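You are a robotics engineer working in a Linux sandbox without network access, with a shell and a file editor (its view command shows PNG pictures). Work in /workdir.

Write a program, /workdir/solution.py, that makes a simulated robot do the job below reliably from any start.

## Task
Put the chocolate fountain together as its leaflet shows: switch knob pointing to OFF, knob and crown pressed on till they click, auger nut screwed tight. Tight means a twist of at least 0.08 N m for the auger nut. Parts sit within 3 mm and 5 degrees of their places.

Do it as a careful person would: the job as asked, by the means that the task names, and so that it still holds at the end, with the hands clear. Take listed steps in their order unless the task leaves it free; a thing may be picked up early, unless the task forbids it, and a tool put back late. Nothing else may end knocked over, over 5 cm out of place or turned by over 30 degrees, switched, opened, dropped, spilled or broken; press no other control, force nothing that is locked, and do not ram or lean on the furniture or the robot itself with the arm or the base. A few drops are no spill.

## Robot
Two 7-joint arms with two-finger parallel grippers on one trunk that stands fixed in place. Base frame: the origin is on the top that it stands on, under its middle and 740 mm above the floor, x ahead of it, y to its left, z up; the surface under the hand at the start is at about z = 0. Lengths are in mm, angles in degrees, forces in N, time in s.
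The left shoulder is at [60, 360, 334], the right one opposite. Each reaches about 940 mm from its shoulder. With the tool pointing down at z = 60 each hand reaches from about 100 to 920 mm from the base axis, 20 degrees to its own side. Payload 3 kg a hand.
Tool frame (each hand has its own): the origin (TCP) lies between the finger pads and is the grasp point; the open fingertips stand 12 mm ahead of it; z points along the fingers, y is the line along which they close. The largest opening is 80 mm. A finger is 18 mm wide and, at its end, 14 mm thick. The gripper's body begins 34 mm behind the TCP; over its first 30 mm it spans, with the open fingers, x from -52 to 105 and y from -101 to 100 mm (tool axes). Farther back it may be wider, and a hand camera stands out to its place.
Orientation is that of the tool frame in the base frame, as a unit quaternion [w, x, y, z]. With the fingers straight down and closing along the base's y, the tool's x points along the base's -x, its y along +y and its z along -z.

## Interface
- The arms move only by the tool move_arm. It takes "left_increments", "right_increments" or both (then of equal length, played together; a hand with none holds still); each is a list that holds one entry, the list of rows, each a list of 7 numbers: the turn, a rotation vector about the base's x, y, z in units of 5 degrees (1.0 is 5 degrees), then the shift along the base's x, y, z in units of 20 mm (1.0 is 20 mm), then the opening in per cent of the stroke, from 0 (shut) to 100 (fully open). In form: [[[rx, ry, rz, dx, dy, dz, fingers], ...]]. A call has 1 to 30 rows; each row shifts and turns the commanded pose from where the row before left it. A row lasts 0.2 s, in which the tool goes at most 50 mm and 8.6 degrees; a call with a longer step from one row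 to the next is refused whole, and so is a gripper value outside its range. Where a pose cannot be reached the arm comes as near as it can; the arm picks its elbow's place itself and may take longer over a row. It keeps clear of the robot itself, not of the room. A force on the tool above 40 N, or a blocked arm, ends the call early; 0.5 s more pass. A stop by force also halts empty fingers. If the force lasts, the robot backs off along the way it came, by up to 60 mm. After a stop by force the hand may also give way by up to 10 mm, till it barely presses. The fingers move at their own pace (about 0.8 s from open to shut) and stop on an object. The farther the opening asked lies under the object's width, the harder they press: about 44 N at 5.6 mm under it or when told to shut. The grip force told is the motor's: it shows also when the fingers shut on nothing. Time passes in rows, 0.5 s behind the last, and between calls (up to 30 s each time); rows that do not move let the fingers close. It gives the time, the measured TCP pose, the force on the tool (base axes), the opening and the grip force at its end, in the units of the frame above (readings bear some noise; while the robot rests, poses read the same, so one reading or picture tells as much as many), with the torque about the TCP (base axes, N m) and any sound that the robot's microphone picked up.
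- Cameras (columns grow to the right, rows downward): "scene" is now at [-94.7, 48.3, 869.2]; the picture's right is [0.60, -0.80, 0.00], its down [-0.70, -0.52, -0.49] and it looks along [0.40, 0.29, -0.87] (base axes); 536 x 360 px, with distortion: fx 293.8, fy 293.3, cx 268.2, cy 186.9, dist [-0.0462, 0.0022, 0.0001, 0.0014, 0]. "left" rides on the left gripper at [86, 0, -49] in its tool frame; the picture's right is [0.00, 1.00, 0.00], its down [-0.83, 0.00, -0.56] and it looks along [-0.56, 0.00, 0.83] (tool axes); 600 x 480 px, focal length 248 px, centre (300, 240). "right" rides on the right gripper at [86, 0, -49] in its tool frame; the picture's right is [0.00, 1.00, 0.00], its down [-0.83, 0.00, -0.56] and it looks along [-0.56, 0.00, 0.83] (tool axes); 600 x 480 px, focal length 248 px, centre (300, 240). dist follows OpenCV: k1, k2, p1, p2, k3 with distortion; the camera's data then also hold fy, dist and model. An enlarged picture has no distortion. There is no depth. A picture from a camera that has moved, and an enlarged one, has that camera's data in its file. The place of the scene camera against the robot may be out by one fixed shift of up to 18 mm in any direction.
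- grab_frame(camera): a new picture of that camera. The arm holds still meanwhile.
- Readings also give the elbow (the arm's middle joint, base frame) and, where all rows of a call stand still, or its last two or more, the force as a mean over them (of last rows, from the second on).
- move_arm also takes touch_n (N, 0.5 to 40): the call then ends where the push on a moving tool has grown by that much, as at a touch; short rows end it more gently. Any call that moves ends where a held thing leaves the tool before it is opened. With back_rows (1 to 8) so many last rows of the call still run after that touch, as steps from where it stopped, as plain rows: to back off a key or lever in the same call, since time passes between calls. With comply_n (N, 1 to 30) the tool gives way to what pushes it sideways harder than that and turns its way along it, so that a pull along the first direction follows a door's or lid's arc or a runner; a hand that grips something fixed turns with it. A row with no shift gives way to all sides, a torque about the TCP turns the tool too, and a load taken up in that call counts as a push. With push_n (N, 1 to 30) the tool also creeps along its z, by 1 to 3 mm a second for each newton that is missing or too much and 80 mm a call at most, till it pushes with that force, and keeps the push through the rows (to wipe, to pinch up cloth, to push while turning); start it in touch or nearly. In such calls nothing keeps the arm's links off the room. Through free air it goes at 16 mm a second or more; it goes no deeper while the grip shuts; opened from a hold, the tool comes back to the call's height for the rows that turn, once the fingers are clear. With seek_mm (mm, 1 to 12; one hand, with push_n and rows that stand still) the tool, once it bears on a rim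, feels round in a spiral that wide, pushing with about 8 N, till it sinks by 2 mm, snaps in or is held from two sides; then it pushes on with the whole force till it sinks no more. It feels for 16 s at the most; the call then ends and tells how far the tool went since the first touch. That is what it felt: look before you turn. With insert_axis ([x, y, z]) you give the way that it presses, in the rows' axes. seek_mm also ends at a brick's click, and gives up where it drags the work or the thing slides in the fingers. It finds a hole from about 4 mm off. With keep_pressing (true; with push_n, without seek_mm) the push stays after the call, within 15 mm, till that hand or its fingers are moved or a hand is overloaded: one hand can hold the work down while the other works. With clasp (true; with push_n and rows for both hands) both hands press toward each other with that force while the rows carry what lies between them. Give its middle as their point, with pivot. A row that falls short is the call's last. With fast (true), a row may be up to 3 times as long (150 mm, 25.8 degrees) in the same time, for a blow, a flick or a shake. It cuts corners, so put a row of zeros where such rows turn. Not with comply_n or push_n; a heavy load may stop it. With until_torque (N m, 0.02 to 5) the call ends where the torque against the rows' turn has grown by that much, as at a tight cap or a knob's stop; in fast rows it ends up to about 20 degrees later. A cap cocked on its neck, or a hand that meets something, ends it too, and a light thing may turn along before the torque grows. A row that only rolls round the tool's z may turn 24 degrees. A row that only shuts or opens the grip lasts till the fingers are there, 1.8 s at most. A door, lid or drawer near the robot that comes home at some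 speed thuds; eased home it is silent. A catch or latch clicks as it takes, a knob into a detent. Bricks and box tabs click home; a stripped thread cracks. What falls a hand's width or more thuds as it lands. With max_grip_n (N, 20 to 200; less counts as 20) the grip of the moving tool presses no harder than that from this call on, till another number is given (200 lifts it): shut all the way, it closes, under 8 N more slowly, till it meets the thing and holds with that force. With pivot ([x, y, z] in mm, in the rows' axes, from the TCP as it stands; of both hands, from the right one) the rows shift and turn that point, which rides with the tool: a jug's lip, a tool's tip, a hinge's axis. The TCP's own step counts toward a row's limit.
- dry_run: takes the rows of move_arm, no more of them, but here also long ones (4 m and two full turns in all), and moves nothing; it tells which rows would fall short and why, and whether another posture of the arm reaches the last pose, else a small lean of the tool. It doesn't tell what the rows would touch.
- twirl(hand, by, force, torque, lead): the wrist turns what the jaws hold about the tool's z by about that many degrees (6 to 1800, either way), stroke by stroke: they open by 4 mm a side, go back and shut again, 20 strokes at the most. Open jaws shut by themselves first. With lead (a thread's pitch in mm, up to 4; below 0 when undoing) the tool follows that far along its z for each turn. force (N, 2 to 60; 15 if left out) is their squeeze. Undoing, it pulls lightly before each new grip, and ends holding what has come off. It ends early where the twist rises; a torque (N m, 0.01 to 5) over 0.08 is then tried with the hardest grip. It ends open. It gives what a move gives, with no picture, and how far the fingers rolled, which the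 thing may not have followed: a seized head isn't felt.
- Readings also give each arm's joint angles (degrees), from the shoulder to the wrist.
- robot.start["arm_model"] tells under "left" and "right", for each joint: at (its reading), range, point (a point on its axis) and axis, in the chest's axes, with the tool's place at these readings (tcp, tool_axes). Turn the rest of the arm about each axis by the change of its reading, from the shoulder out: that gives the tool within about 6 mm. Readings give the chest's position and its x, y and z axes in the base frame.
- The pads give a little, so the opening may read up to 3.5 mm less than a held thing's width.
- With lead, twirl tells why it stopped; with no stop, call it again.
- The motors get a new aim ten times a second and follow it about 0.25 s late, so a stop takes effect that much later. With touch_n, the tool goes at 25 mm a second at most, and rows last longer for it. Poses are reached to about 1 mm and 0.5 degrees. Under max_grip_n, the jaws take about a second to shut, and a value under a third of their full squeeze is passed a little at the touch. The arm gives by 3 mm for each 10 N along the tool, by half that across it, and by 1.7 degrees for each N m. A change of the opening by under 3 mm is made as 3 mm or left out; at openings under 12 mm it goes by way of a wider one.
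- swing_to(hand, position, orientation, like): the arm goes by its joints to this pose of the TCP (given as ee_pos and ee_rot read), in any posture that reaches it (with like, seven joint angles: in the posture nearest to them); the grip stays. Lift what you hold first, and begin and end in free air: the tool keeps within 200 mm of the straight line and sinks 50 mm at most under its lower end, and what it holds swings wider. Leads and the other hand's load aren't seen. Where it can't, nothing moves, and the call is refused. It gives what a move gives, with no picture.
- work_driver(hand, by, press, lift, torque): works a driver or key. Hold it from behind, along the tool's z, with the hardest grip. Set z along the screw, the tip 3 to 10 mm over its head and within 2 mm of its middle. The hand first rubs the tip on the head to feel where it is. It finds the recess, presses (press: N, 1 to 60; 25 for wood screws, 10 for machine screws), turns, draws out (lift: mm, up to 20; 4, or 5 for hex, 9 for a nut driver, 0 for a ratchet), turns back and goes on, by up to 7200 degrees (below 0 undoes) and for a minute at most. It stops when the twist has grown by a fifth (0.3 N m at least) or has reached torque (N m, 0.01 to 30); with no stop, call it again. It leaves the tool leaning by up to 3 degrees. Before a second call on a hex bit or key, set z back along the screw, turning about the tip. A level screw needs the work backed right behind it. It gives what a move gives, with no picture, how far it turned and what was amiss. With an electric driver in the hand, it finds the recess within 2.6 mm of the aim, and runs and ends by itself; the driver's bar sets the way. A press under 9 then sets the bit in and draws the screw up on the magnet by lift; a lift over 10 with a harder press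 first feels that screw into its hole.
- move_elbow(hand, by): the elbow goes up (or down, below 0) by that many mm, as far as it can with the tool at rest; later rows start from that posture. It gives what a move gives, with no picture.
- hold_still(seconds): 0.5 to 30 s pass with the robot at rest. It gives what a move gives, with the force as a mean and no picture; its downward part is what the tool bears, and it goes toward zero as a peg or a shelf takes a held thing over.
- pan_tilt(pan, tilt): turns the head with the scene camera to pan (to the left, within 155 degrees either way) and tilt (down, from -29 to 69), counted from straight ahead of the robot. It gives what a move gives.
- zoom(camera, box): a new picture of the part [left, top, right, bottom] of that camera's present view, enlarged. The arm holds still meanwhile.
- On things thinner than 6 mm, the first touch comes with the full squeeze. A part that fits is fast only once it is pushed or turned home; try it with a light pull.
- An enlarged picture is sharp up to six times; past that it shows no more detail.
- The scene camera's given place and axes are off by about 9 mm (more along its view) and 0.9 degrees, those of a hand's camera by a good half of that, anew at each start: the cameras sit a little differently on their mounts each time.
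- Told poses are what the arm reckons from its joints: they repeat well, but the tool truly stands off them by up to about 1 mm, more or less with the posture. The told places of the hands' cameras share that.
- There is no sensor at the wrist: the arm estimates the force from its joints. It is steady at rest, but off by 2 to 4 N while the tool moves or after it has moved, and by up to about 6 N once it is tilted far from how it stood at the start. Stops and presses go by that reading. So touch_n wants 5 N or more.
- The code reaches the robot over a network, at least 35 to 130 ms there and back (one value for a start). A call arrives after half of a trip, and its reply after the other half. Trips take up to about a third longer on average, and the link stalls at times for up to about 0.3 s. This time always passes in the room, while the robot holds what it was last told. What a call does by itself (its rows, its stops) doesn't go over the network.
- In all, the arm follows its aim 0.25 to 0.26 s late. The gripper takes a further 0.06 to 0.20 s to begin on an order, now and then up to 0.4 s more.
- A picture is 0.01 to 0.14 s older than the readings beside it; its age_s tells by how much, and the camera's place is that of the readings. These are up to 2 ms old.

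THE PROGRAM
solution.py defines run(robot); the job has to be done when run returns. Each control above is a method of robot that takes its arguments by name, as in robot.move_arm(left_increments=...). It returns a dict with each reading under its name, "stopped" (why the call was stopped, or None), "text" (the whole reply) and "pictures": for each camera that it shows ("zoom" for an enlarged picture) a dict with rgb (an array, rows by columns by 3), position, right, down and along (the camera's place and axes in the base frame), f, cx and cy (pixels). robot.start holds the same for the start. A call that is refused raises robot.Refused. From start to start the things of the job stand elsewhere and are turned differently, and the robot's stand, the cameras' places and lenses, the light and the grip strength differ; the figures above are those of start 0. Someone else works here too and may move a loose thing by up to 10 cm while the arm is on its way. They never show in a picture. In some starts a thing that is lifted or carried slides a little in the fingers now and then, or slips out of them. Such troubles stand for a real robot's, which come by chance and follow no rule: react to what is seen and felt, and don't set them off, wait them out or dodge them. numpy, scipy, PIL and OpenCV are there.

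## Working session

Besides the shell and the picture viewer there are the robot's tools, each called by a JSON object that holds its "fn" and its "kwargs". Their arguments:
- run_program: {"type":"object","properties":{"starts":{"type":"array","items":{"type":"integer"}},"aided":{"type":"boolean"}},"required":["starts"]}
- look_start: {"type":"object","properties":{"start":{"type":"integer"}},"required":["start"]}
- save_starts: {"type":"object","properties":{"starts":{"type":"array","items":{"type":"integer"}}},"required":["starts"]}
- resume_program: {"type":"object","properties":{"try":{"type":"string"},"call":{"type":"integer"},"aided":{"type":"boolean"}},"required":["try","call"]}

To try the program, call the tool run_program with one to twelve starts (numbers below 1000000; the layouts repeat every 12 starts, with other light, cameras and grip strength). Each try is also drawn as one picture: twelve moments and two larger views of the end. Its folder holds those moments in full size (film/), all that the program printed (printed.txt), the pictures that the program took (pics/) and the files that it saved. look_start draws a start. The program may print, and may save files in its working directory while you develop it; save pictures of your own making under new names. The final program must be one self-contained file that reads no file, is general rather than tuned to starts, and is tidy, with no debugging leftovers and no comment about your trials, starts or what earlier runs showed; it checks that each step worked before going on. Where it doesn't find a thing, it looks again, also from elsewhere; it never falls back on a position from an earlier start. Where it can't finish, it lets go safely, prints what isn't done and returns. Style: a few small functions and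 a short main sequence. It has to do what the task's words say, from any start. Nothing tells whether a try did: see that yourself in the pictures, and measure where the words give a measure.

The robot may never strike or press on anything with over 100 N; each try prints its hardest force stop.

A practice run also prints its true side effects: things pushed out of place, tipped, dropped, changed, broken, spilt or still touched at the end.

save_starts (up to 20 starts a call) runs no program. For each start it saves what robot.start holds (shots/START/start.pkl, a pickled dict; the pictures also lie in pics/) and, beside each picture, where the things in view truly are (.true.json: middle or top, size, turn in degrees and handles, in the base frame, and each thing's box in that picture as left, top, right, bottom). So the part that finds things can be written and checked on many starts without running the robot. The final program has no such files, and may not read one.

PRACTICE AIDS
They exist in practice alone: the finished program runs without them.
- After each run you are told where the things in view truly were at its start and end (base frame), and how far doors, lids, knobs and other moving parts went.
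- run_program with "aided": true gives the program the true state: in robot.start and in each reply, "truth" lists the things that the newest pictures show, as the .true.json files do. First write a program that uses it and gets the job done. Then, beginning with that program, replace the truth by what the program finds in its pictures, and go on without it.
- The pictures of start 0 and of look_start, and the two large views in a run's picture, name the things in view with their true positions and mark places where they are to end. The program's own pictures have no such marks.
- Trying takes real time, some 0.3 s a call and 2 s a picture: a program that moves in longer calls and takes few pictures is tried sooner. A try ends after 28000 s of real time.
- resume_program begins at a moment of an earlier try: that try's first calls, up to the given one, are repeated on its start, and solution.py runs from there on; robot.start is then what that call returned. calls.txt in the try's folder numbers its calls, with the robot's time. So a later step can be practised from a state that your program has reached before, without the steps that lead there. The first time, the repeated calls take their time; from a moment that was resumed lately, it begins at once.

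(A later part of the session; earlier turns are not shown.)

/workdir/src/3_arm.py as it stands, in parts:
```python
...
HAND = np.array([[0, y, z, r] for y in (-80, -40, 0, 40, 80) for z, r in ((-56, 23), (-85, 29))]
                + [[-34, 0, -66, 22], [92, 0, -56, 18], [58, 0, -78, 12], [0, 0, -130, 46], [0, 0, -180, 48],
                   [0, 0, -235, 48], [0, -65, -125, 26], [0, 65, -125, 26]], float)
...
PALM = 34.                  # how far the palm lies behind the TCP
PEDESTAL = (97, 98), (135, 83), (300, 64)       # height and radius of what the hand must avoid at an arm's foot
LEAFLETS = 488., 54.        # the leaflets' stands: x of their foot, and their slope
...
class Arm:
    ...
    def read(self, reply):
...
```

```bash
cd /workdir && cat src/4_vision.py
```

```text
# ---------------------------------------------------------------- seeing

def camera_pose(picture):
    pose = shift(*picture['position'])
    pose[:3, :3] = Rotation.from_matrix(np.c_[picture['right'], picture['down'], picture['along']]).as_matrix()
    return pose


def sample(image, pixels, how=cv2.INTER_LINEAR):
    pixels = pixels.astype(np.float32)
    return np.concatenate([cv2.remap(image, block[..., 0], block[..., 1], how)
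                           for block in np.array_split(pixels, len(pixels) // 30000 + 1)])


class View:
    """A picture of a hand camera, with the hand's pose and the picture's edges and tints."""

    def __init__(self, arm, picture):
        self.told = camera_pose(picture)
        self.camera, self.tool, self.gap = self.told @ arm.correction, self.told @ inv(arm.mount), arm.gap
        self.focal, self.centre = picture['f'], np.array([picture['cx'], picture['cy']]) - 0.5
        self.image = cv2.GaussianBlur(np.sqrt(picture['rgb'].astype(np.float32) * 255), (0, 0), 0.8)
        dx, dy = (cv2.Sobel(self.image, -1, *order) / 8 for order in ((1, 0), (0, 1)))
        power = (dx * dx + dy * dy).sum(2)
        self.noise = np.sqrt(np.median(power))
        doubled = np.dstack([(dx * dx - dy * dy).sum(2), 2 * (dx * dy).sum(2)])
        self.edges = doubled / (power + (1 + 3 * self.noise) ** 2)[..., None]      # direction, at twice its angle
        tints = np.log(self.image + 1) @ np.float32([[2 / 3, 2, 1], [2 / 3, -2, 1], [2 / 3, 0, -2]])
        self.tints = tints - np.median(tints[:len(tints) // 2], (0, 1))            # lighter, redder, yellower

    def project(self, points):
        local = apply(inv(self.camera), points)
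        return self.centre + self.focal * local[..., :2] / np.maximum(local[..., 2:], 1)

    def scale(self, points):
        """Pixels to the mm at these points."""
        return self.focal / norm(points - self.camera[:3, 3], axis=1).mean()

    def normals(self, points, tangents):
        along = self.project(points + 0.1 * tangents) - self.project(points)
        return along[..., ::-1] * [1, -1] / (norm(along, axis=-1, keepdims=True) + 1e-9)

    def inside(self, pixels):
        return np.all((pixels > 4) & (pixels < np.array(self.image.shape[1::-1]) - 5), -1)

    def behind_hand(self, rays):
        x, y, z = np.moveaxis(apply(inv(self.tool), rays), -1, 0)
        x, y = np.abs(x), np.abs(y) - self.gap / 2
        return ((x < 11) & (y > -1) & (y < 16) & (z < 13.5) | (x < 13) & (y > 3) & (y < 29) & (z < -5)
                | (x < 25) & (z < -32)).any(-1)

    def outline(self, part, pose, edges, scene):
        """The points and tangents of these edges that the camera can see, in the part's frame."""
        eye = self.camera[:3, 3]
        points, tangents = map(np.concatenate, zip(*(edge((inv(pose) @ self.camera)[:3, 3]) for edge in edges)))
        placed = apply(pose, points)
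        rays = placed[:, None] + np.geomspace(0.003, 0.9, 150)[:, None] * (eye - placed)[:, None]
        hidden = self.behind_hand(rays) | ~self.inside(self.project(placed))
        for other, other_pose in {**scene, part: pose}.items():
            x, y, z = np.moveaxis(apply(inv(other_pose), rays), 2, 0)
            grow = -0.3 if other is part else 0.3
            for at_x, at_y, low, high, out0, out1, in0, in1 in other.solids:
                radius, share = np.hypot(x - at_x, y - at_y), (z - low) / (high - low)
                hidden |= ((z > low + 0.2) & (z < high - 0.2) & (radius < out0 + share * (out1 - out0) + grow)
                           & (radius > (in0 + share * (in1 - in0) - grow if in0 else -1))).any(1)
        return points[~hidden], tangents[~hidden]

    def match(self, poses, points, tangents, blur):
        """For each pose, how well the picture's edges run along the outline."""
        field = cv2.GaussianBlur(self.edges, (0, 0), blur)
        placed = apply(poses, points)
        nx, ny = np.moveaxis(self.normals(placed, tangents @ np.swapaxes(poses[:, :3, :3], 1, 2)), 2, 0)
        found = sample(field, self.project(placed))
        return (found[..., 0] * (nx * nx - ny * ny) + found[..., 1] * 2 * nx * ny).mean(1)

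    def off_tint(self, spots, radius, z, *tint):
        """For each spot, how far the colours on a ring around it are from this tint."""
        pixels = self.project(spots[:, None] + np.c_[*polar(radius, np.arange(0, 360, 30)), np.full(12, z)])
        return np.where(self.inside(pixels), norm((sample(self.tints, pixels) - tint) * [0.35, 1.2, 1.2], axis=2), 1)

    def snap(self, points, tangents, reach):
        """For each point of an outline: the strongest edge across it, its normal, and whether there is one."""
        pixels, normals = self.project(points), self.normals(points, tangents)
        steps = np.arange(-reach - 1, reach + 1.1, 0.5)
        profile = sample(self.image, pixels[:, None] + steps[:, None] * normals[:, None], cv2.INTER_CUBIC)
        slope = norm(profile[:, 2:] - profile[:, :-2], axis=2)
        peaks = np.where((slope[:, 1:-1] >= slope[:, :-2]) & (slope[:, 1:-1] >= slope[:, 2:]), slope[:, 1:-1], 0)
        best, each = (peaks * (1 - 0.5 * np.abs(steps[2:-2]) / reach)).argmax(1), np.arange(len(points))
        before, peak, after = (slope[each, best + k] for k in range(3))
        offset = steps[2:-2][best] + np.clip(0.25 * (before - after) / (before - 2 * peak + after - 1e-6), -0.5, 0.5)
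        return pixels + offset[:, None] * normals, normals, peaks[each, best] > 0.8 + 2 * self.noise


def look(arm, part=None, pose=None, margin=0.):
    """Take a picture: the whole view, or enlarged to the part's edges with a margin in mm."""
    if part is None:
        return View(arm, arm.robot.grab_frame(camera=arm.side)['pictures'][arm.side])
    lens = arm.robot.start['pictures'][arm.side]
    size = np.array(lens['rgb'].shape[1::-1]) / 2
    relative = inv(arm.pose @ arm.mount @ arm.correction) @ pose
    local = apply(relative, np.concatenate([edge(inv(relative)[:3, 3])[0] for edge in [*part.edges, *part.marks]]))
    local[:, 2] = np.maximum(local[:, 2], 10)
    low, high = ((size + lens['f'] * (local[:, :2] + side * margin) / local[:, 2:]).clip(0, 2 * size)
                 for side in (-1, 1))
    low, high = low.min(0), high.max(0)
    half = size * np.clip(((high - low) / size).max() / 2, 1 / 6, 1)
    middle = np.clip((low + high) / 2, half, 2 * size - half)
    box = np.r_[middle - half, middle + half].round().astype(int).tolist()
    return View(arm, arm.robot.zoom(camera=arm.side, box=box)['pictures']['zoom'])


def search(view, part, pose, edges, ranges, scene, pivot=np.eye(4)):
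    """Coarse-to-fine search for the pose within these ranges (shifts and turns at the pivot)."""
    frame, back, free = pose @ pivot, inv(pivot), np.array(ranges) > 0
    points, tangents = view.outline(part, pose, edges, scene)
    if len(points) < 8:
        return pose
    lever = np.repeat([1, np.radians(norm(apply(back, points), axis=1).mean())], 3)
    scale = view.scale(apply(pose, points))
    spacing = max(1 / scale, (np.prod((2 * lever * ranges)[free]) / 2500) ** (1 / free.sum()))
    steps = np.array(list(product(*(np.arange(-n, n + 1) for n in (lever * ranges / spacing).round())))) * spacing
    around = np.array(list(product(*((-1, 0, 1) if f else (0,) for f in free))))
    while True:
        scores = view.match(frame @ nudges(steps / lever) @ back, points, tangents, max(0.7, 0.4 * spacing * scale))
        best = steps[np.argsort(-scores)[:12]]
        if spacing * scale < 1.5:
            return frame @ nudges(best[0] / lever) @ back
        spacing /= 2
        steps = np.unique((best[:, None] + around * spacing).reshape(-1, 6).round(4), axis=0)


def adjust(view, part, pose, edges, leeway, scene, pivot=np.eye(4)):
    """Least-squares fit of a pose to the picture's edges; also tells what share of the outline lies on them.

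    The leeway tells how far each shift and turn at the pivot may plausibly go.
    """
    def moved(values):
        return pose @ pivot @ nudges(values * leeway) @ inv(pivot)

    def misfits(values):
        return np.where(seen, ((view.project(apply(moved(values), points)) - pixels) * normals).sum(1) / unit, 9)

    values = np.zeros(6)
    for reach in (4, 2.5):
        now = moved(values)
        points, tangents = view.outline(part, now, edges, scene)
        if len(points) < 8:
            return pose, 0.
        unit = max(1, 0.2 * view.scale(apply(now, points)))
        pixels, normals, seen = view.snap(apply(now, points), tangents @ now[:3, :3].T, reach * unit)
        values = least_squares(lambda v: np.r_[misfits(v), v], values, loss='cauchy', f_scale=reach / 3).x
    return moved(values), np.mean(np.abs(misfits(values)) < 1.5)


def fit(view, part, pose, ranges, leeway, scene, pivot=np.eye(4)):
    """Where the part is in this view, within these ranges of `pose`; the last range is for its own turn."""
    pose = search(view, part, pose, part.edges, [*ranges[:5], 0], scene, pivot)
    pose, share = adjust(view, part, pose, part.edges, [*leeway[:5], 0], scene, pivot)
    if part.marks and ranges[5]:
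        for _ in range(2):
            pose = search(view, part, pose, part.marks, [0, 0, 0, 0, 0, ranges[5]], scene)
        pose, share = adjust(view, part, pose, [*part.edges, *part.marks], [*leeway[:5], 3], scene, pivot)
    return pose, share


def scan(views, part, spots):
    """How much each spot looks like the part standing there, in each view."""
    scores = np.zeros((len(views), len(spots)))
    for view, score in zip(views, scores):
        eye = view.camera[:3, 3]
        penalty = np.median(view.off_tint(spots, *part.skin), 1) if part.skin else np.zeros(len(spots))
        likely = penalty < 0.3
        if likely.any():
            away = (eye - spots[likely])[:, :2]
            poses = nudges(np.c_[spots[likely], 0 * away, np.degrees(np.arctan2(away[:, 1], away[:, 0]))])
            typical = shift(eye[0] + 60, eye[1] + 60, spots[0, 2]) @ turn(z=225)
            points, tangents = view.outline(part, typical, [*part.edges, *part.rough], {})
            some = np.linspace(0, len(points) - 1, 70).round().astype(int)
            score[likely] = view.match(poses, points[some], tangents[some], 1.2) - penalty[likely]
    return scores
```

```bash
cd /workdir && cat src/5_job.py; cat dev/dbg.py dev/x2.py dev/build.sh
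```

```text
# ---------------------------------------------------------------- finding the parts

PARKING = {'left': shift(-120, 800, 400) @ pointing_down(112), 'right': shift(400, -260, 400) @ pointing_down(0)}
LOOKOUTS = [shift(325, y, 325) @ pointing_down(0, -20) for y in (270, 480, 720)]
SPOTS = np.array(list(product(np.arange(-20, 490, 4.), np.arange(50, 1000, 4.), [0.])))


class Cell:
    """The robot, where the parts are known to be, and which of them are mounted."""

    def __init__(self, robot):
        self.robot, self.rng = robot, np.random.default_rng(0)
        self.left, self.right = Arm(robot, 'left'), Arm(robot, 'right')
        self.where, self.mounted, self.views = {}, [BASE, SHAFT], []

    def room(self):
        """For each of the SPOTS, how far it is from the known parts."""
        return np.min([np.full(len(SPOTS), np.inf)]
                      + [norm(SPOTS[:, :2] - apply(pose, np.array([[x, y, 0]]))[:, :2], axis=1) - outer
                         for part, pose in self.where.items() for x, y, _, _, outer, *_ in part.solids], 0)

    def seat(self, part):
        return self.where[part.onto] @ shift(*np.subtract(part.seat, part.onto.seat))

    def scene(self, arm):
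        """Everything that may hide an edge from this arm's camera."""
        return {**self.where, arm.part: arm.pose @ arm.held} if arm.part else self.where


def park(cell, arm):
    reach(cell, arm, [[PARKING[arm.side]]])


def locate(cell, part, z=0.):
    """Find a part in the survey pictures; None if they do not show it."""
    spots = SPOTS[cell.room() > 0.6 * part.radius] + [0, 0, z]
    scores = scan(cell.views, part, spots)
    merit = [0.3, 0.7] @ np.sort(scores, 0)[-2:]
    best = merit.argmax()
    if merit[best] < 0.25:
        return None
    return fit(cell.views[scores[:, best].argmax()], part, shift(*spots[best]), [4, 4, 0, 0, 0, 180],
               [2, 2, 0, 0, 0], cell.where)[0]


def survey(cell, wanted):
    """Look over the table, from other places too if the fountain or the wanted part does not show."""
    arm, known = cell.left, cell.where
    for spread in (0, 1, 1):
        cell.views, cell.where = [], known
        for pose in sorted(LOOKOUTS, key=lambda pose: pose[1, 3] * np.sign(480 - arm.pose[1, 3])):
            aside = shift(*spread * cell.rng.uniform([0, -70, 0], [60, 70, 70]))
            reach(cell, arm, [[aside @ pose @ turn(z=spread * cell.rng.uniform(-25, 25))]])
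            cell.views.append(look(arm))
        cell.where = {}
        if BASIN not in cell.mounted:
            base = locate(cell, BASE)
            found = {} if base is None else {part: base @ shift(*part.seat) for part in cell.mounted}
        else:
            basin = locate(cell, BASIN, BASIN.seat[2])
            found = {} if basin is None else {part: shift(*(basin - known[BASIN])[:2, 3]) @ known[part]
                                              for part in cell.mounted}
        cell.where = found
        for part in (BASIN, LARGE, MEDIUM, SMALL, TOWER, STAND, CROWN, NUT, KNOB):
            if part not in cell.mounted and (pose := locate(cell, part)) is not None:
                cell.where[part] = pose
        if AUGER not in cell.mounted and STAND in cell.where:
            cell.where[AUGER] = cell.where[STAND] @ shift(z=12)
        if BASE in cell.where and wanted in cell.where:
            return
    cell.where = known
    raise Stuck(f'the {wanted.name if BASE in found else "base"} is not to be seen')


def examine(cell, arm, part, ranges, leeway=(2, 2, 1, 0, 0)):
    """Measure a part's pose in an enlarged picture."""
    view = look(arm, part, cell.where[part], max(ranges[:3]) + 2)
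    pose, share = fit(view, part, cell.where[part], ranges, leeway, cell.scene(arm))
    if share < 0.6:
        raise Stuck(f'the {part.name} is not where it was expected')
    cell.where[part] = pose
    return view


def calibrate(cell, arm, part):
    """Find how the camera truly sits on the hand: seen from all sides, the part must come out at one place."""
    above, sightings = cell.where[part] @ shift(z=part.height), []
    for height, headings in ((30, (-90, 90)), (150, (90, -90))):
        for heading in headings:
            tool = shift(*above[:3, 3]) @ shift(z=height) @ pointing_down(heading)
            reach(cell, arm, [[tool @ turn(z=angle)] for angle in (0, -30, 30)], bias=[0, 50, 50])
            view = examine(cell, arm, part, [25, 25, 20, 0, 0, 0], (9, 9, 9, 0, 0))
            sightings.append((view.told, (inv(view.camera) @ cell.where[part])[:, 3]))

    def scatter(values):
        places = [(told @ nudges(values[:6]) @ local)[:3] - [*values[6:], 0] for told, local in sightings]
        return np.r_[np.ravel(places), values[:3] / 60, values[3:6] / 3]

    result = least_squares(scatter, [0] * 6 + [*above[:2, 3]])
    if np.abs(result.fun).max() > 2:
        raise Stuck(f'the {part.name} moved while the {arm.side} camera was being calibrated')
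    arm.correction = nudges(result.x[:6])
    cell.where[part][:3, 3] = *result.x[6:], 0


# ---------------------------------------------------------------- handling

def grips(part, lean):
    """The tool poses, in the part's frame, by which it may be gripped with this lean."""
    return [shift(z=part.grip_z) @ pointing_down(heading, lean) @ shift(z=-abs(lean) / 11)
            for heading in range(0, 360, 60 if part is BASIN else 30)]


def lift(part):
    """The shift that takes the fingertips from a grip to well above the part."""
    return shift(z=part.height - part.grip_z + 37)


def approaches(part, pose, holds):
    return [[pose @ grip, lift(part) @ pose @ grip] for grip in holds]


def lowest(cell, part, held):
    """The tool's pose with the part on its seat, or as near to it as the auger's tip lets the palm come."""
    tool = cell.seat(part) @ inv(held)
    if AUGER in cell.mounted:
        tool[2, 3] = max(tool[2, 3], cell.where[AUGER][2, 3] + AUGER.height + 2 - PALM)
    return tool


def feeds(cell, part, held):
    """For each way that the part fits: the tool on the seat, above it, and drawn aside to see it."""
    chains = []
    for angle in np.arange(0, 360, part.period or 30):
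        above = shift(z=part.travel + 12) @ cell.seat(part) @ turn(z=angle) @ inv(held)
        chains.append([shift(z=4) @ lowest(cell, part, held @ turn(z=-angle)), above, above @ shift(-part.radius - 12)])
    return chains


def beneath(cell, part):
    return [other for other in cell.mounted if other.seat[:2] == part.seat[:2]]


def hover(cell, arm, part, to_mount):
    """Bring the open hand over a part, leaning as little as will do; returns the grip that it is set for."""
    leans = (0, -25, -42, -55) if not to_mount else (0, -18, -32) if part is AUGER else (0,)
    for lean in leans:
        holds, costs = grips(part, lean), 0.
        if to_mount:
            chains = [chain for grip in holds for chain in feeds(cell, part, inv(grip))]
            costs = np.full(len(holds), np.inf)
            for cost, index, _ in plan(cell, arm, chains, [part, *beneath(cell, part)])[::-1]:
                costs[index * len(holds) // len(chains)] = cost
        try:
            return holds[reach(cell, arm, approaches(part, cell.where[part], holds), [part], costs)]
        except OutOfReach:
            continue
    raise OutOfReach(f'the {part.name} is out of reach')


def pick(cell, arm, part, to_mount):
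    """Look closely at a part, grip it and lift it."""
    arm.fingers(min(80, part.width + 12 if part is BASIN else part.width + 24))
    for _ in range(2 if part.period else 1):
        grip = hover(cell, arm, part, to_mount)
        examine(cell, arm, part, [10, 10, 0, 0, 0, 180])
    tool = cell.where[part] @ grip
    arm.move(lift(part) @ tool)
    if arm.move(tool, 25, touch_n=7)['stopped']:
        raise Stuck(f'the fingers met something beside the {part.name}')
    arm.fingers(0)
    if abs(arm.gap - part.width + 1) > 3.5:
        raise Stuck(f'the fingers did not close on the {part.name}')
    arm.part, arm.held = part, inv(grip)
    del cell.where[part]
    arm.move(lift(part) @ tool, 40, settle=1)
    check_hold(cell, arm)


def check_hold(cell, arm):
    """Measure how the part sits in the fingers."""
    part = arm.part
    if arm.gap < part.width - 4.5:
        arm.part = None
        raise Stuck(f'the {part.name} slipped out of the fingers')
    view = look(arm, part, arm.pose @ arm.held, 8)
    pose, share = fit(view, part, view.tool @ arm.held, [4, 0, 6, 0, 7, 8], [2, 1, 2, 1, 3], {}, inv(arm.held))
    if share < 0.6:
        raise Stuck(f'the {part.name} is not in the fingers as it was gripped')
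    arm.held = inv(view.tool) @ pose


def release(cell, arm):
    """Open the fingers and draw them up."""
    part, arm.part = arm.part, None
    cell.where[part] = arm.pose @ arm.held
    arm.fingers(part.width + 12)
    arm.move(lift(part) @ arm.aim, 50, settle=2)


def set_down(cell, arm):
    """Stand the held part on a bare piece of the table where the left hand can take it from above."""
    part = arm.part
    bare = np.min([view.off_tint(SPOTS, part.radius + 12, 0, 0, 0, 0).max(1) for view in cell.views], 0) < 0.3
    merit = bare * np.minimum(cell.room() - part.radius, 60) - 0.15 * norm(SPOTS - [380, 280, 0], axis=1)
    merit[norm(SPOTS[:, :2] - cell.left.points[0, :2], axis=1) < 310] = -np.inf
    spot = shift(*SPOTS[merit.argmax()])
    turns = [spot @ turn(z=angle) for angle in range(0, 360, 30)]
    chains = [[shift(z=4) @ pose @ inv(arm.held), lift(part) @ pose @ inv(arm.held)] for pose in turns]
    pose = turns[reach(cell, arm, chains)]
    check_hold(cell, arm)
    arm.move(shift(z=8) @ pose @ inv(arm.held), 40)
    arm.move(shift(z=-2) @ pose @ inv(arm.held), 8, touch_n=6)
    release(cell, arm)
    cell.where[part] = pose


def fetch(cell, arm, part):
    """Get a part into the hand; one that cannot be gripped fit for mounting is first moved to a better place."""
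    try:
        pick(cell, arm, part, True)
    except OutOfReach:
        pick(cell, arm, part, False)
        set_down(cell, arm)
        pick(cell, arm, part, True)


# ---------------------------------------------------------------- mounting

def feed(cell, arm):
    """Line the held part up with its seat and lower it there; returns how far it stays above it."""
    part = arm.part
    chains = feeds(cell, part, arm.held)
    index = reach(cell, arm, chains, beneath(cell, part))
    examine(cell, arm, part.onto, [6, 6, 0, 0, 0, 15 * (part.onto is BASIN)])
    angle = index * (part.period or 30)
    arm.move(feeds(cell, part, arm.held)[index][1], 60, settle=1)
    check_hold(cell, arm)
    goal = lowest(cell, part, arm.held @ turn(z=-angle))
    above = shift(z=part.travel + 3) @ cell.seat(part) @ turn(z=angle) @ inv(arm.held)
    arm.move(above, 30, settle=1)
    reply = arm.move(shift(z=-1.5) @ goal, 8, touch_n=10)
    return arm.pose[2, 3] - goal[2, 3], goal, reply


# ================================================================ development hooks
import pickle, time, traceback, os
np.set_printoptions(precision=2, suppress=True, linewidth=190)


class Rec:
    """Counts calls, remembers truth and picture metadata."""

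    def __init__(s, robot, n=0):
        s.real, s.n, s.start, s.Refused, s.T, s.meta, s.last, s.t = robot, n, robot.start, robot.Refused, {}, [], robot.start, 0
        s.note(robot.start)

    def note(s, rep):
        t = rep.get('truth') or []
        for thing in (t['things'] if isinstance(t, dict) else t):
            s.T[thing['name']] = thing
        s.t = rep.get('t', s.t)

    def __getattr__(s, name):
        def call(**kw):
            try:
                rep = getattr(s.real, name)(**kw)
            except s.Refused as e:
                print(f'[{s.n}] {name} REFUSED {e}', np.round(kw.get('position', [])), np.round(kw.get('like', [])))
                raise
            s.n += name != 'dry_run'
            s.note(rep)
            if name == 'dry_run' and 'short' in rep['text']:
                print(rep['text'][:400])
            if 'left_ee_pos' in rep:
                s.last = rep
            if rep.get('pictures'):
                s.meta.append(dict(n=s.n, side=kw.get('camera'), key=list(rep['pictures'])[0], truth=rep.get('truth'),
                                   gap={k: s.last[k + '_finger_gap'] for k in ('left', 'right')}))
            extra = {k: v for k, v in rep.items() if k not in s.start and k not in ('truth', 'pictures', 'taken')
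                     and not any(w in k for w in ('mean force', 'joints allow', 'of its own', 'times'))}
            if name != 'dry_run' and (rep.get('stopped') or extra or name == 'twirl'):
                print(f'[{s.n}] t={s.t} {name} stopped={rep.get("stopped")} {extra}')
            return rep
        return call


def true_pose(rec, part):
    t = rec.T[{'base': 'fountain base', 'basin': 'steel basin'}.get(part.name, part.name)]
    x, y, z = t['centre']
    if part is BASE:
        return shift(x, y) @ turn(z=t['yaw'] - 90) @ shift(-27.5)
    return shift(x, y, t['foot_top_z'][0]) @ turn(z=t['yaw'] - 90) @ shift(9.25 * (part is TOWER))


REC = None
_fit = fit
FITS = []


def fit(view, part, pose, ranges, leeway, scene, pivot=np.eye(4)):
    t0 = time.time()
    out, share = _fit(view, part, pose, ranges, leeway, scene, pivot)
    d, r = difference(pose, out)
    FITS.append(dict(k=len(REC.meta) - 1, part=part.name, pose=pose, out=out, ranges=ranges, leeway=leeway, pivot=pivot,
                     scene={p.name: v for p, v in scene.items()}, camera=view.camera, tool=view.tool, share=share))
    if view.focal > 249 or pivot[2, 2] < 0:
        inhand = pivot[2, 2] < 0
        h = inv(view.tool) @ out
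        print(f'[{REC.n}] t={REC.t} fit#{len(FITS) - 1} {part.name}{" HELD" if inhand else ""} at {out[:3, 3]} yaw {yaw_of(out):.1f} tilt {tilt_of(out):.1f} '
              f'moved {d} {r} share {share:.2f} ({time.time() - t0:.1f}s)')
    return out, share


_reach = reach


def reach(cell, arm, options, ignore=(), bias=0.):
    t0 = time.time()
    i = _reach(cell, arm, options, ignore, bias)
    if len(options[0]) > 1:
        print(f'[{REC.n}] t={REC.t} reach {arm.side} {arm.pose[:3, 3].round()} q {arm.joints.round()} ({time.time() - t0:.1f}s)')
    return i


BY_NAME = {p.name: p for p in list(globals().values()) if isinstance(p, Part)}


def checkpoint(cell, tag):
    arms = {a.side: {k: (v.name if isinstance(v, Part) else v) for k, v in vars(a).items() if k != 'robot'} for a in (cell.left, cell.right)}
    start = {k: v for k, v in REC.start.items() if k != 'truth'}
    state = dict(arms=arms, where={p.name: v for p, v in cell.where.items()}, mounted=[p.name for p in cell.mounted],
                 views=[vars(v) for v in cell.views], start=start, T=REC.T, n=REC.n)
    pickle.dump(state, open(f'ck_{tag}.pkl', 'wb'))
    print(f'=== checkpoint {tag} after call {REC.n} t={REC.t}')


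def begin(robot, path=None):
    global REC
    REC = Rec(robot)
    if path is None:
        return Cell(REC)
    state = pickle.load(open(path, 'rb'))
    REC.start, REC.T, REC.n = state['start'], state['T'], state['n']
    cell = Cell(REC)
    for a in (cell.left, cell.right):
        vars(a).update(state['arms'][a.side])
        a.part = BY_NAME.get(a.part)
    cell.where = {BY_NAME[k]: v for k, v in state['where'].items()}
    cell.mounted = [BY_NAME[k] for k in state['mounted']]
    for v in state['views']:
        view = View.__new__(View)
        vars(view).update(v)
        cell.views.append(view)
    return cell


def finish(cell):
    print('t', REC.t, 'calls', REC.n)
    pickle.dump(dict(meta=REC.meta, fits=FITS, mount={a.side: a.mount for a in (cell.left, cell.right)},
                     cal={a.side: a.correction for a in (cell.left, cell.right)}), open('meta.pkl', 'wb'))


def run(robot):
    cell = begin(robot)
    try:
        park(cell, cell.right)
        survey(cell, BASE)
        calibrate(cell, cell.left, BASE)
        print('cal', cell.left.correction[:3, 3])
        survey(cell, KNOB)
        checkpoint(cell, 'cal')
        arm = cell.left
        fetch(cell, arm, KNOB)
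        checkpoint(cell, 'knob_held')
        short, goal, reply = feed(cell, arm)
        print('short', short, arm.force, reply['text'])
        checkpoint(cell, 'knob_fed')
    except Exception:
        traceback.print_exc()
    finish(cell)
#!/bin/bash
# dev/build.sh [extra dev files...] : concatenates the sources (and dev files) into solution.py
cd /workdir
cat src/[0-9]*.py "$@" > solution.py
cat src/[0-9]*.py > dev/prog.py
python3 -m pyflakes solution.py 2>/dev/null; python3 -c "import ast;ast.parse(open('solution.py').read())"; wc -l solution.py
```

View /workdir/start0/pics/000_scene.png

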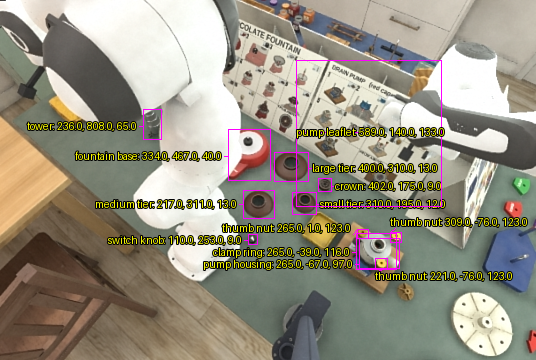

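```bash
cd /workdir && cat dev/t8.py dev/t7.py dev/mock.py dev/off.py dev/mont.py; ls v | head -80; ls runs/012_start0 runs/012_start0/pics | head -60
```

```text
from mock import *
from prog import *
import prog
txt='''lean 45 103 109 151 199
lean 30 121 127 163 199 211 217
lean 18 133 139 175 199 205 199 223
lean 0 151 151 187 199 187 187 205
lean -25 205 205 211 199 163 163 169
lean -42 235 235 217 193 151 139 133
lean -55 235 235 235 193 145 115 109'''
for l in txt.split('\n'):
    w=l.split(); lean=int(w[1]); out=[]
    for rel,v in zip(range(0,181,30),w[2:]):
        for r in np.arange(260,60,-1.):
            p=apply(shift(r,0,17)@pointing_down(180+rel,lean),HAND[:,:3])
            g=min((np.hypot(np.maximum(np.hypot(p[:,0],p[:,1])-R,0),np.maximum(p[:,2]-top,0))-HAND[:,3]).min() for top,R in PEDESTAL)
            if g<2: break
        out.append(int(r+1-(int(v)+6)))
    print(lean,out)
from mock import *
from prog import *
import off
def scene(k):
    run=off.RUNS[k]; T=off.truths(off.load(run)[:3])
    r=Mock(k); r.verbose=False; c=Cell(r)
    for p in [BASE,STAND]+STEPS: c.where[p]=off.true_pose(T,p)
    c.where[SHAFT]=c.where[BASE]@shift(*SHAFT.seat)
    return r,c
if __name__=='__main__':
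  for k in range(int(sys.argv[1]),12,2):
    r,c=scene(k); park(c,c.right); park(c,c.left); print('layout',k)
    for part in STEPS:
        line=f'  {part.name:12s}{c.where[part][:2,3]}'
        for arm,leans in ((c.left,(0,)),(c.left,(18,-25,-42)),(c.right,(0,18,-25))):
            G=grips(part,leans); o=plan(c,arm,approaches(part,c.where[part],G),[part])
            if o: line+=f' | {arm.side[0]} n={len(set(i for _,i,_ in o))} c={o[0][0]:.0f} lean={leans[o[0][1]%len(leans)]} gap={clearance(c,arm,o[0][2][:1],[part])[0][0]:.0f} {o[0][2][0].round()}'
            else: line+=' | -'
            if o and len(leans)==1: break
        n=[bool(plan(c,c.left,feeds(c,part,inv(g)),beneath(c,part))) for g in grips(part,(0,))[:12 if part is KNOB else 1]]
        o=plan(c,c.left,feeds(c,part,inv(grips(part,(0,))[n.index(True) if any(n) else 0])),beneath(c,part))
        if part in (KNOB,MEDIUM,NUT) or not all(n) or line.count('|')>1: print(line,' feed',''.join('01'[x] for x in n), o[0][2][0].round() if o else '')
        c.where[part]=c.seat(part); c.mounted.append(part)
import pickle, json, glob, sys, time, numpy as np
sys.path.insert(0, '/workdir/dev')
import prog as P
from scipy.spatial.transform import Rotation
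np.set_printoptions(precision=1, suppress=True, linewidth=170)
class Mock:
    class Refused(Exception): pass
    def __init__(s, k):
        s.start = pickle.load(open(f'/workdir/shots/{k}/start.pkl', 'rb'))
        s.state = dict(s.start); s.kin = {side: P.Arm(s, side) for side in ('left', 'right')}; s.calls = 0; s.verbose = True
    def put(s, side, pose, q):
        x, y, z, w = Rotation.from_matrix(pose[:3, :3]).as_quat()
        s.state.update({side + '_ee_pos': pose[:3, 3].tolist(), side + '_ee_rot': [w, x, y, z], side + '_joint angles': list(q)})
        s.kin[side].read(s.state); s.calls += 1
        return dict(s.state)
    def swing_to(s, hand, position, orientation, like):
        pose = P.shift(*position); w, x, y, z = orientation; pose[:3, :3] = Rotation.from_quat([x, y, z, w]).as_matrix()
        if s.verbose: print('  swing', hand, np.array(position), np.array(like))
        return s.put(hand, pose, like)
    def play(s, kw):
        side = 'left' if 'left_increments' in kw else 'right'; a = s.kin[side]; pose, q, ok = a.pose.copy(), a.joints[None], True
        for r in kw[side + '_increments'][0]:
            pose[:3, :3] = P.turn(*np.array(r[:3]) * 5)[:3, :3] @ pose[:3, :3]; pose[:3, 3] += np.array(r[3:6]) * 20
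            q, arr = a.solve(pose[None], q, 6); ok &= bool(arr[0])
        return side, pose, q[0], ok
    def dry_run(s, **kw): return {'text': 'in reach' if s.play(kw)[3] else 'short'}
    def move_arm(s, **kw): return s.put(*s.play(kw)[:3])
def truth(k):
    T = {}
    for f in glob.glob(f'/workdir/shots/{k}/pics/*.true.json'):
        for t in json.load(open(f))['things']: T[t['name']] = t
    return T
BY = {p.name: p for p in vars(P).values() if isinstance(p, P.Part)}
def restore(path, k=0):
    st = pickle.load(open(path, 'rb')); r = Mock(k); r.start = st['start']; r.state = dict(r.start)
    r.kin = {side: P.Arm(r, side) for side in ('left', 'right')}
    c = P.Cell(r)
    for a in (c.left, c.right):
        vars(a).update(st['arms'][a.side]); a.part = BY.get(a.part); r.put(a.side, a.pose, a.joints)
    c.where = {BY[k]: v for k, v in st['where'].items()}; c.mounted = [BY[k] for k in st['mounted']]
    for v in st['views']:
        view = P.View.__new__(P.View); vars(view).update(v); c.views.append(view)
    return r, c
def why(cell, arm, q, ignore=()):
    upper, lower = arm.balls(q[None]); out = {}
    other = cell.left if arm is cell.right else cell.right
    oth = np.concatenate(other.balls(other.joints[None]), 1)[0]
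    def mn(a, b):
        d = np.linalg.norm(a[:, None, :3] - b[None, :, :3], axis=2) - a[:, None, 3] - b[None, :, 3]
        i, j = np.unravel_index(d.argmin(), d.shape); return round(d.min()), int(i), int(j)
    return dict(all=round(P.clearance(cell, arm, q[None], ignore)[0][0]), other=mn(lower[0], oth), other_up=mn(upper[0, 8:], oth), own=mn(lower[0, 4:], upper[0, :8]))
import pickle, json, glob, sys, time, types, os, numpy as np, cv2
sys.path.insert(0, '/workdir/dev')
import prog as P
from prog import shift, turn, apply, inv, norm
from PIL import Image
from scipy.spatial.transform import Rotation
np.set_printoptions(precision=2, suppress=True, linewidth=190)
def pic(png):
    d = json.load(open(png[:-4] + '.json')); d['rgb'] = np.array(Image.open(png).convert('RGB')); return d
def load(run, cal=None):
    """views of a run"""
    meta = pickle.load(open(run + '/meta.pkl', 'rb'))
    files = [f for f in sorted(glob.glob(run + '/pics/*.png')) if '/000_' not in f]
    extra = {}
    if isinstance(meta, dict): extra, meta = meta, meta['meta']
    files = files[len(files) - len(meta):]
    out = []
    for f, m in zip(files, meta):
        side = m['side']
        if 'mount' in extra: mount = extra['mount'][side]
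        else:
            c = P.camera_pose(pic(run + f'/pics/000_{side}.png'))
            k = int(run.split('start')[-1])
            mount = None
        out.append(dict(m, file=f, mount=mount))
    return out
def view(m, cal=np.eye(4), mount=None):
    arm = types.SimpleNamespace(correction=cal, mount=m['mount'] if mount is None else mount, gap=m['gap'][m['side']])
    v = P.View(arm, pic(m['file'])); v.file = m['file']; return v
NAMES = {'base': 'fountain base', 'basin': 'steel basin'}
def true_pose(T, part):
    t = T[NAMES.get(part.name, part.name)]; x, y, z = t['centre']
    if part is P.BASE: return shift(x, y) @ turn(z=t['yaw'] - 90) @ shift(-27.5)
    return shift(x, y, t['foot_top_z'][0]) @ turn(z=t['yaw'] - 90) @ shift(9.25 * (part is P.TOWER))
def truths(ms):
    T = {}
    for m in ms:
        for t in m['truth'] or []: T[t['name']] = t
    return T
def draw(v, items, scene={}, scale=1):
    im = pic(v.file)['rgb'].copy(); im = cv2.resize(im, None, fx=scale, fy=scale, interpolation=cv2.INTER_CUBIC)
    for part, pose, edges in items:
        pts, _ = v.outline(part, pose, edges, scene)
        for u in (v.project(apply(pose, pts)) + 0.5) * scale - 0.5:
            cv2.circle(im, tuple((u * 16).round().astype(int).tolist()), 16, (0, 255, 0), -1, cv2.LINE_AA, 4)
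    return im[::-1, ::-1]
def sheet(ims, path, cols):
    ims = list(ims) + [np.zeros_like(ims[0])] * (-len(ims) % cols)
    Image.fromarray(np.vstack([np.hstack(ims[i:i + cols]) for i in range(0, len(ims), cols)])).save(path)
RUNS = ['/workdir/runs/009_start0'] + sorted(glob.glob('/workdir/runs/010_*'))
def survey_run(run):
    ms = load(run)
    mount = inv(shift(325, 480, 325) @ P.pointing_down(0, -20)) @ P.camera_pose(pic(ms[1]['file']))
    for m in ms: m['mount'] = mount
    return ms
import sys
from PIL import Image, ImageDraw
def mont(files, out, cols=3, rot=0, scale=1.0, label=True):
    ims=[Image.open(f).convert('RGB') for f in files]
    w=int(max(i.width for i in ims)*scale); h=int(max(i.height for i in ims)*scale)
    rows=(len(ims)+cols-1)//cols
    W=Image.new('RGB',(w*cols,h*rows))
    for k,(f,i) in enumerate(zip(files,ims)):
        if rot: i=i.rotate(rot)
        if scale!=1: i=i.resize((int(i.width*scale),int(i.height*scale)),Image.LANCZOS)
        if label: ImageDraw.Draw(i).text((3,3),'/'.join(f.split('/')[-3:]).replace('/pics','')[:40],fill=(255,255,0))
        W.paste(i,(w*(k%cols),h*(k//cols)))
    W.save(out)
if __name__=='__main__':
    out,cols,rot,scale=sys.argv[1],int(sys.argv[2]),int(sys.argv[3]),float(sys.argv[4])
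    mont(sys.argv[5:],out,cols,rot,scale)
leaf.png
lefts.png
m.png
m2.png
scenes.png
runs/012_start0:
calls.txt
ck_cal.pkl
film
film.png
meta.pkl
pics
printed.txt
solution.py

runs/012_start0/pics:
000_left.json
000_left.png
000_right.json
000_right.png
000_scene.json
000_scene.png
006_left.json
006_left.png
009_left.json
009_left.png
013_left.json
013_left.png
017_zoom.json
017_zoom.png
021_zoom.json
021_zoom.png
024_zoom.json
024_zoom.png
028_zoom.json
028_zoom.png
032_left.json
032_left.png
035_left.json
035_left.png
039_left.json
039_left.png
```

```bash
cd /workdir && python3 - <<'E'
import re
s=open('src/3_arm.py').read()
s=s.replace("PEDESTAL = (97, 98), (135, 83), (300, 64) ","PEDESTAL = (97, 102), (135, 87), (300, 64) ")
s=s.replace("[[-34, 0, -66, 22], [92, 0, -56, 18], [58, 0, -78, 12],","[[-34, -14, -66, 22], [-34, 14, -66, 22], [92, -10, -56, 18], [92, 10, -56, 18], [58, 0, -78, 12],")
open('src/3_arm.py','w').write(s)
E
dev/build.sh dev/dbg.py dev/x2.py && cd dev && python3 t8.py
```

```text
995 solution.py
45 [-6, -3, -4, -4]
30 [-5, -3, -4, 2, 7, -11]
18 [-1, -1, -5, 6, 4, 5, -2]
0 [3, 6, 3, 8, 3, 8, 3]
-25 [3, -17, 3, 4, 1, 6, 4]
-42 [20, -10, 8, 3, -2, -6, -1]
-55 [20, 20, -5, 0, -5, -3, -1]
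```

View /workdir/v/leaf.png

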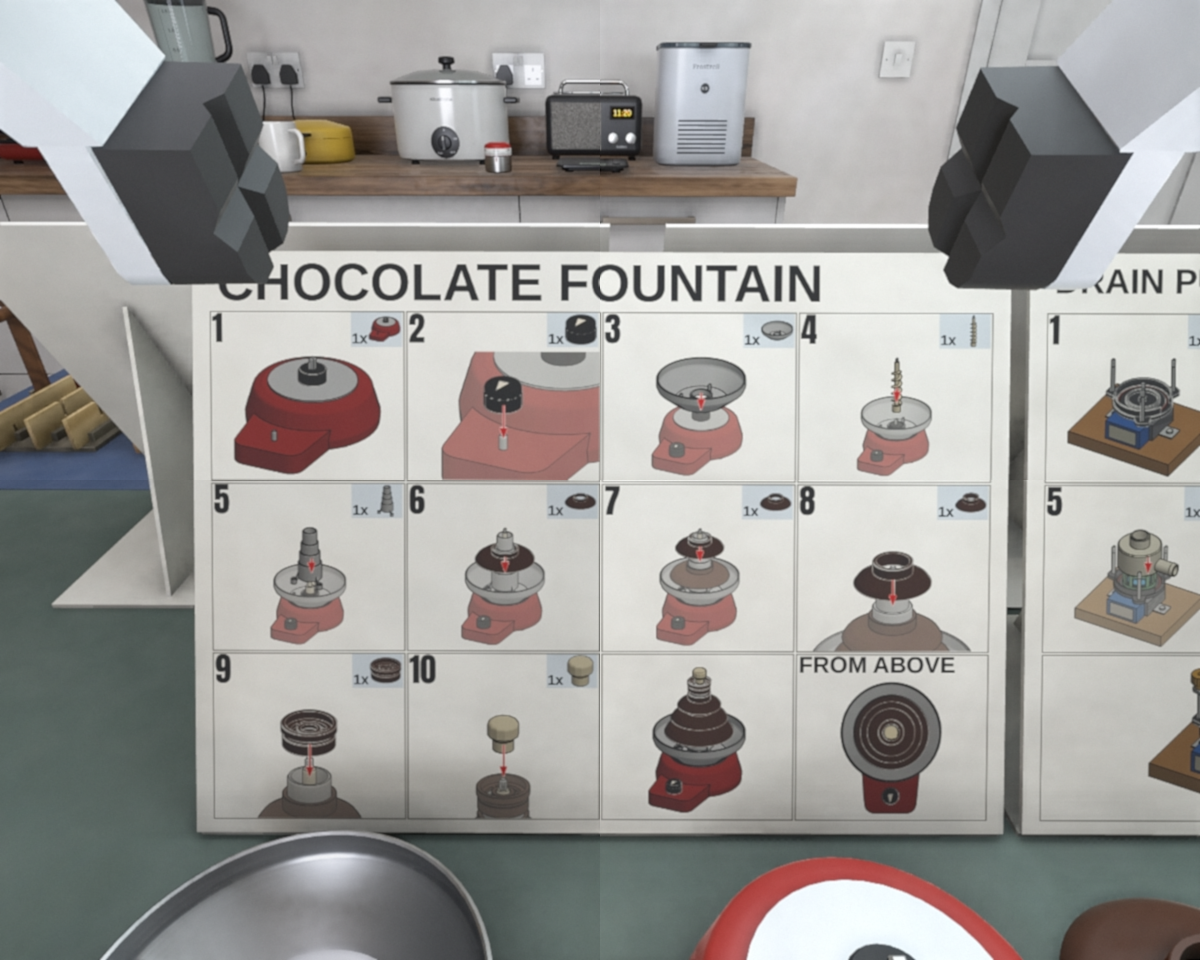

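{"fn": "run_program", "kwargs": {"starts": [0], "aided": true}}

```text
start 0: the program ran to its end; ended at 63 s after 34 calls; force stops 0; side effects: none; picture: runs/015_start0/film.png
truly, at the start (base frame, mm): fountain base middle [334.0, 467.0, 40.0], turned -92.0 degrees; steel basin middle [385.0, 690.0, 22.0], turned -65.0 degrees; auger middle [199.0, 650.0, 79.0], turned -86.0 degrees; tower middle [236.0, 808.0, 65.0], turned -31.0 degrees; large tier middle [400.0, 310.0, 13.0], turned -90.0 degrees; medium tier middle [217.0, 311.0, 13.0], turned -100.0 degrees; small tier middle [310.0, 195.0, 12.0], turned -90.0 degrees; switch knob middle [110.0, 253.0, 9.0], turned -20.0 degrees; crown middle [402.0, 175.0, 9.0], turned -70.0 degrees; auger nut middle [175.0, 554.0, 12.0], turned -99.0 degrees; pump leaflet middle [589.0, 140.0, 133.0], turned -90.0 degrees; thumb nut middle [309.0, -76.0, 123.0], turned -90.0 degrees; thumb nut middle [265.0, 1.0, 123.0], turned -90.0 degrees; clamp ring middle [265.0, -39.0, 116.0], turned -90.0 degrees; pump housing middle [265.0, -67.0, 97.0], turned -90.0 degrees; thumb nut middle [221.0, -76.0, 123.0], turned -90.0 degrees
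truly, at the end (base frame, mm): fountain base middle [334.0, 467.0, 40.0], turned -92.0 degrees; steel basin middle [385.0, 690.0, 22.0], turned -65.0 degrees; auger middle [199.0, 650.0, 79.0], turned -86.0 degrees; tower middle [236.0, 808.0, 65.0], turned -31.0 degrees; large tier middle [400.0, 310.0, 13.0], turned -90.0 degrees; medium tier middle [217.0, 311.0, 13.0], turned -100.0 degrees; small tier middle [310.0, 195.0, 12.0], turned -90.0 degrees; switch knob middle [110.0, 253.0, 9.0], turned -20.0 degrees; crown middle [402.0, 175.0, 9.0], turned -70.0 degrees; auger nut middle [175.0, 554.0, 12.0], turned -99.0 degrees; thumb nut middle [309.0, -76.0, 123.0], turned -90.0 degrees; drying stand middle [199.0, 650.0, 12.0], turned -106.0 degrees; thumb nut middle [221.0, -76.0, 123.0], turned -90.0 degrees; clamp ring middle [265.0, -39.0, 116.0], turned -90.0 degrees; fountain leaflet middle [589.0, 570.0, 133.0], turned -90.0 degrees; pump housing middle [265.0, -67.0, 97.0], turned -90.0 degrees
[14] t=26.6 fit#10 base at [357.15 460.37  -0.25] yaw 178.0 tilt 0.0 moved [-10.87   0.39  -0.25] [0. 0. 0.] share 1.00 (0.3s)
[17] t=33.0 fit#11 base at [367.58 470.35  -0.24] yaw 178.0 tilt 0.0 moved [10.43  9.98  0.01] [0. 0. 0.] share 1.00 (0.2s)
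[20] t=35.9 fit#12 base at [367.45 470.94  -0.37] yaw 178.0 tilt 0.0 moved [-0.13  0.59 -0.13] [0. 0. 0.] share 1.00 (0.3s)
[23] t=42.3 fit#13 base at [357.43 459.73  -0.43] yaw 178.0 tilt 0.0 moved [-10.03 -11.22  -0.06] [0. 0. 0.] share 1.00 (0.3s)
cal [ 5.4  -3.06 -3.  ]
=== checkpoint cal after call 32 t=53.0
Traceback (most recent call last):
  File "solution.py", line 835, in fetch
    pick(cell, arm, part, True)
    ~~~~^^^^^^^^^^^^^^^^^^^^^^^
  File "solution.py", line 779, in pick
    grip = hover(cell, arm, part, to_mount)
  File "solution.py", line 772, in hover
    raise OutOfReach(f'the {part.name} is out of reach')
<run_path>.OutOfReach: the switch knob is out of reach

During handling of the above exception, another exception occurred:

Traceback (most recent call last):
  File "solution.py", line 988, in run
    fetch(cell, arm, KNOB)
    ~~~~~^^^^^^^^^^^^^^^^^
  File "solution.py", line 837, in fetch
    pick(cell, arm, part, False)
    ~~~~^^^^^^^^^^^^^^^^^^^^^^^^
  File "solution.py", line 779, in pick
    grip = hover(cell, arm, part, to_mount)
  File "solution.py", line 772, in hover
    raise OutOfReach(f'the {part.name} is out of reach')
<run_path>.OutOfReach: the switch knob is out of reach
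t 63.0 calls 34
```

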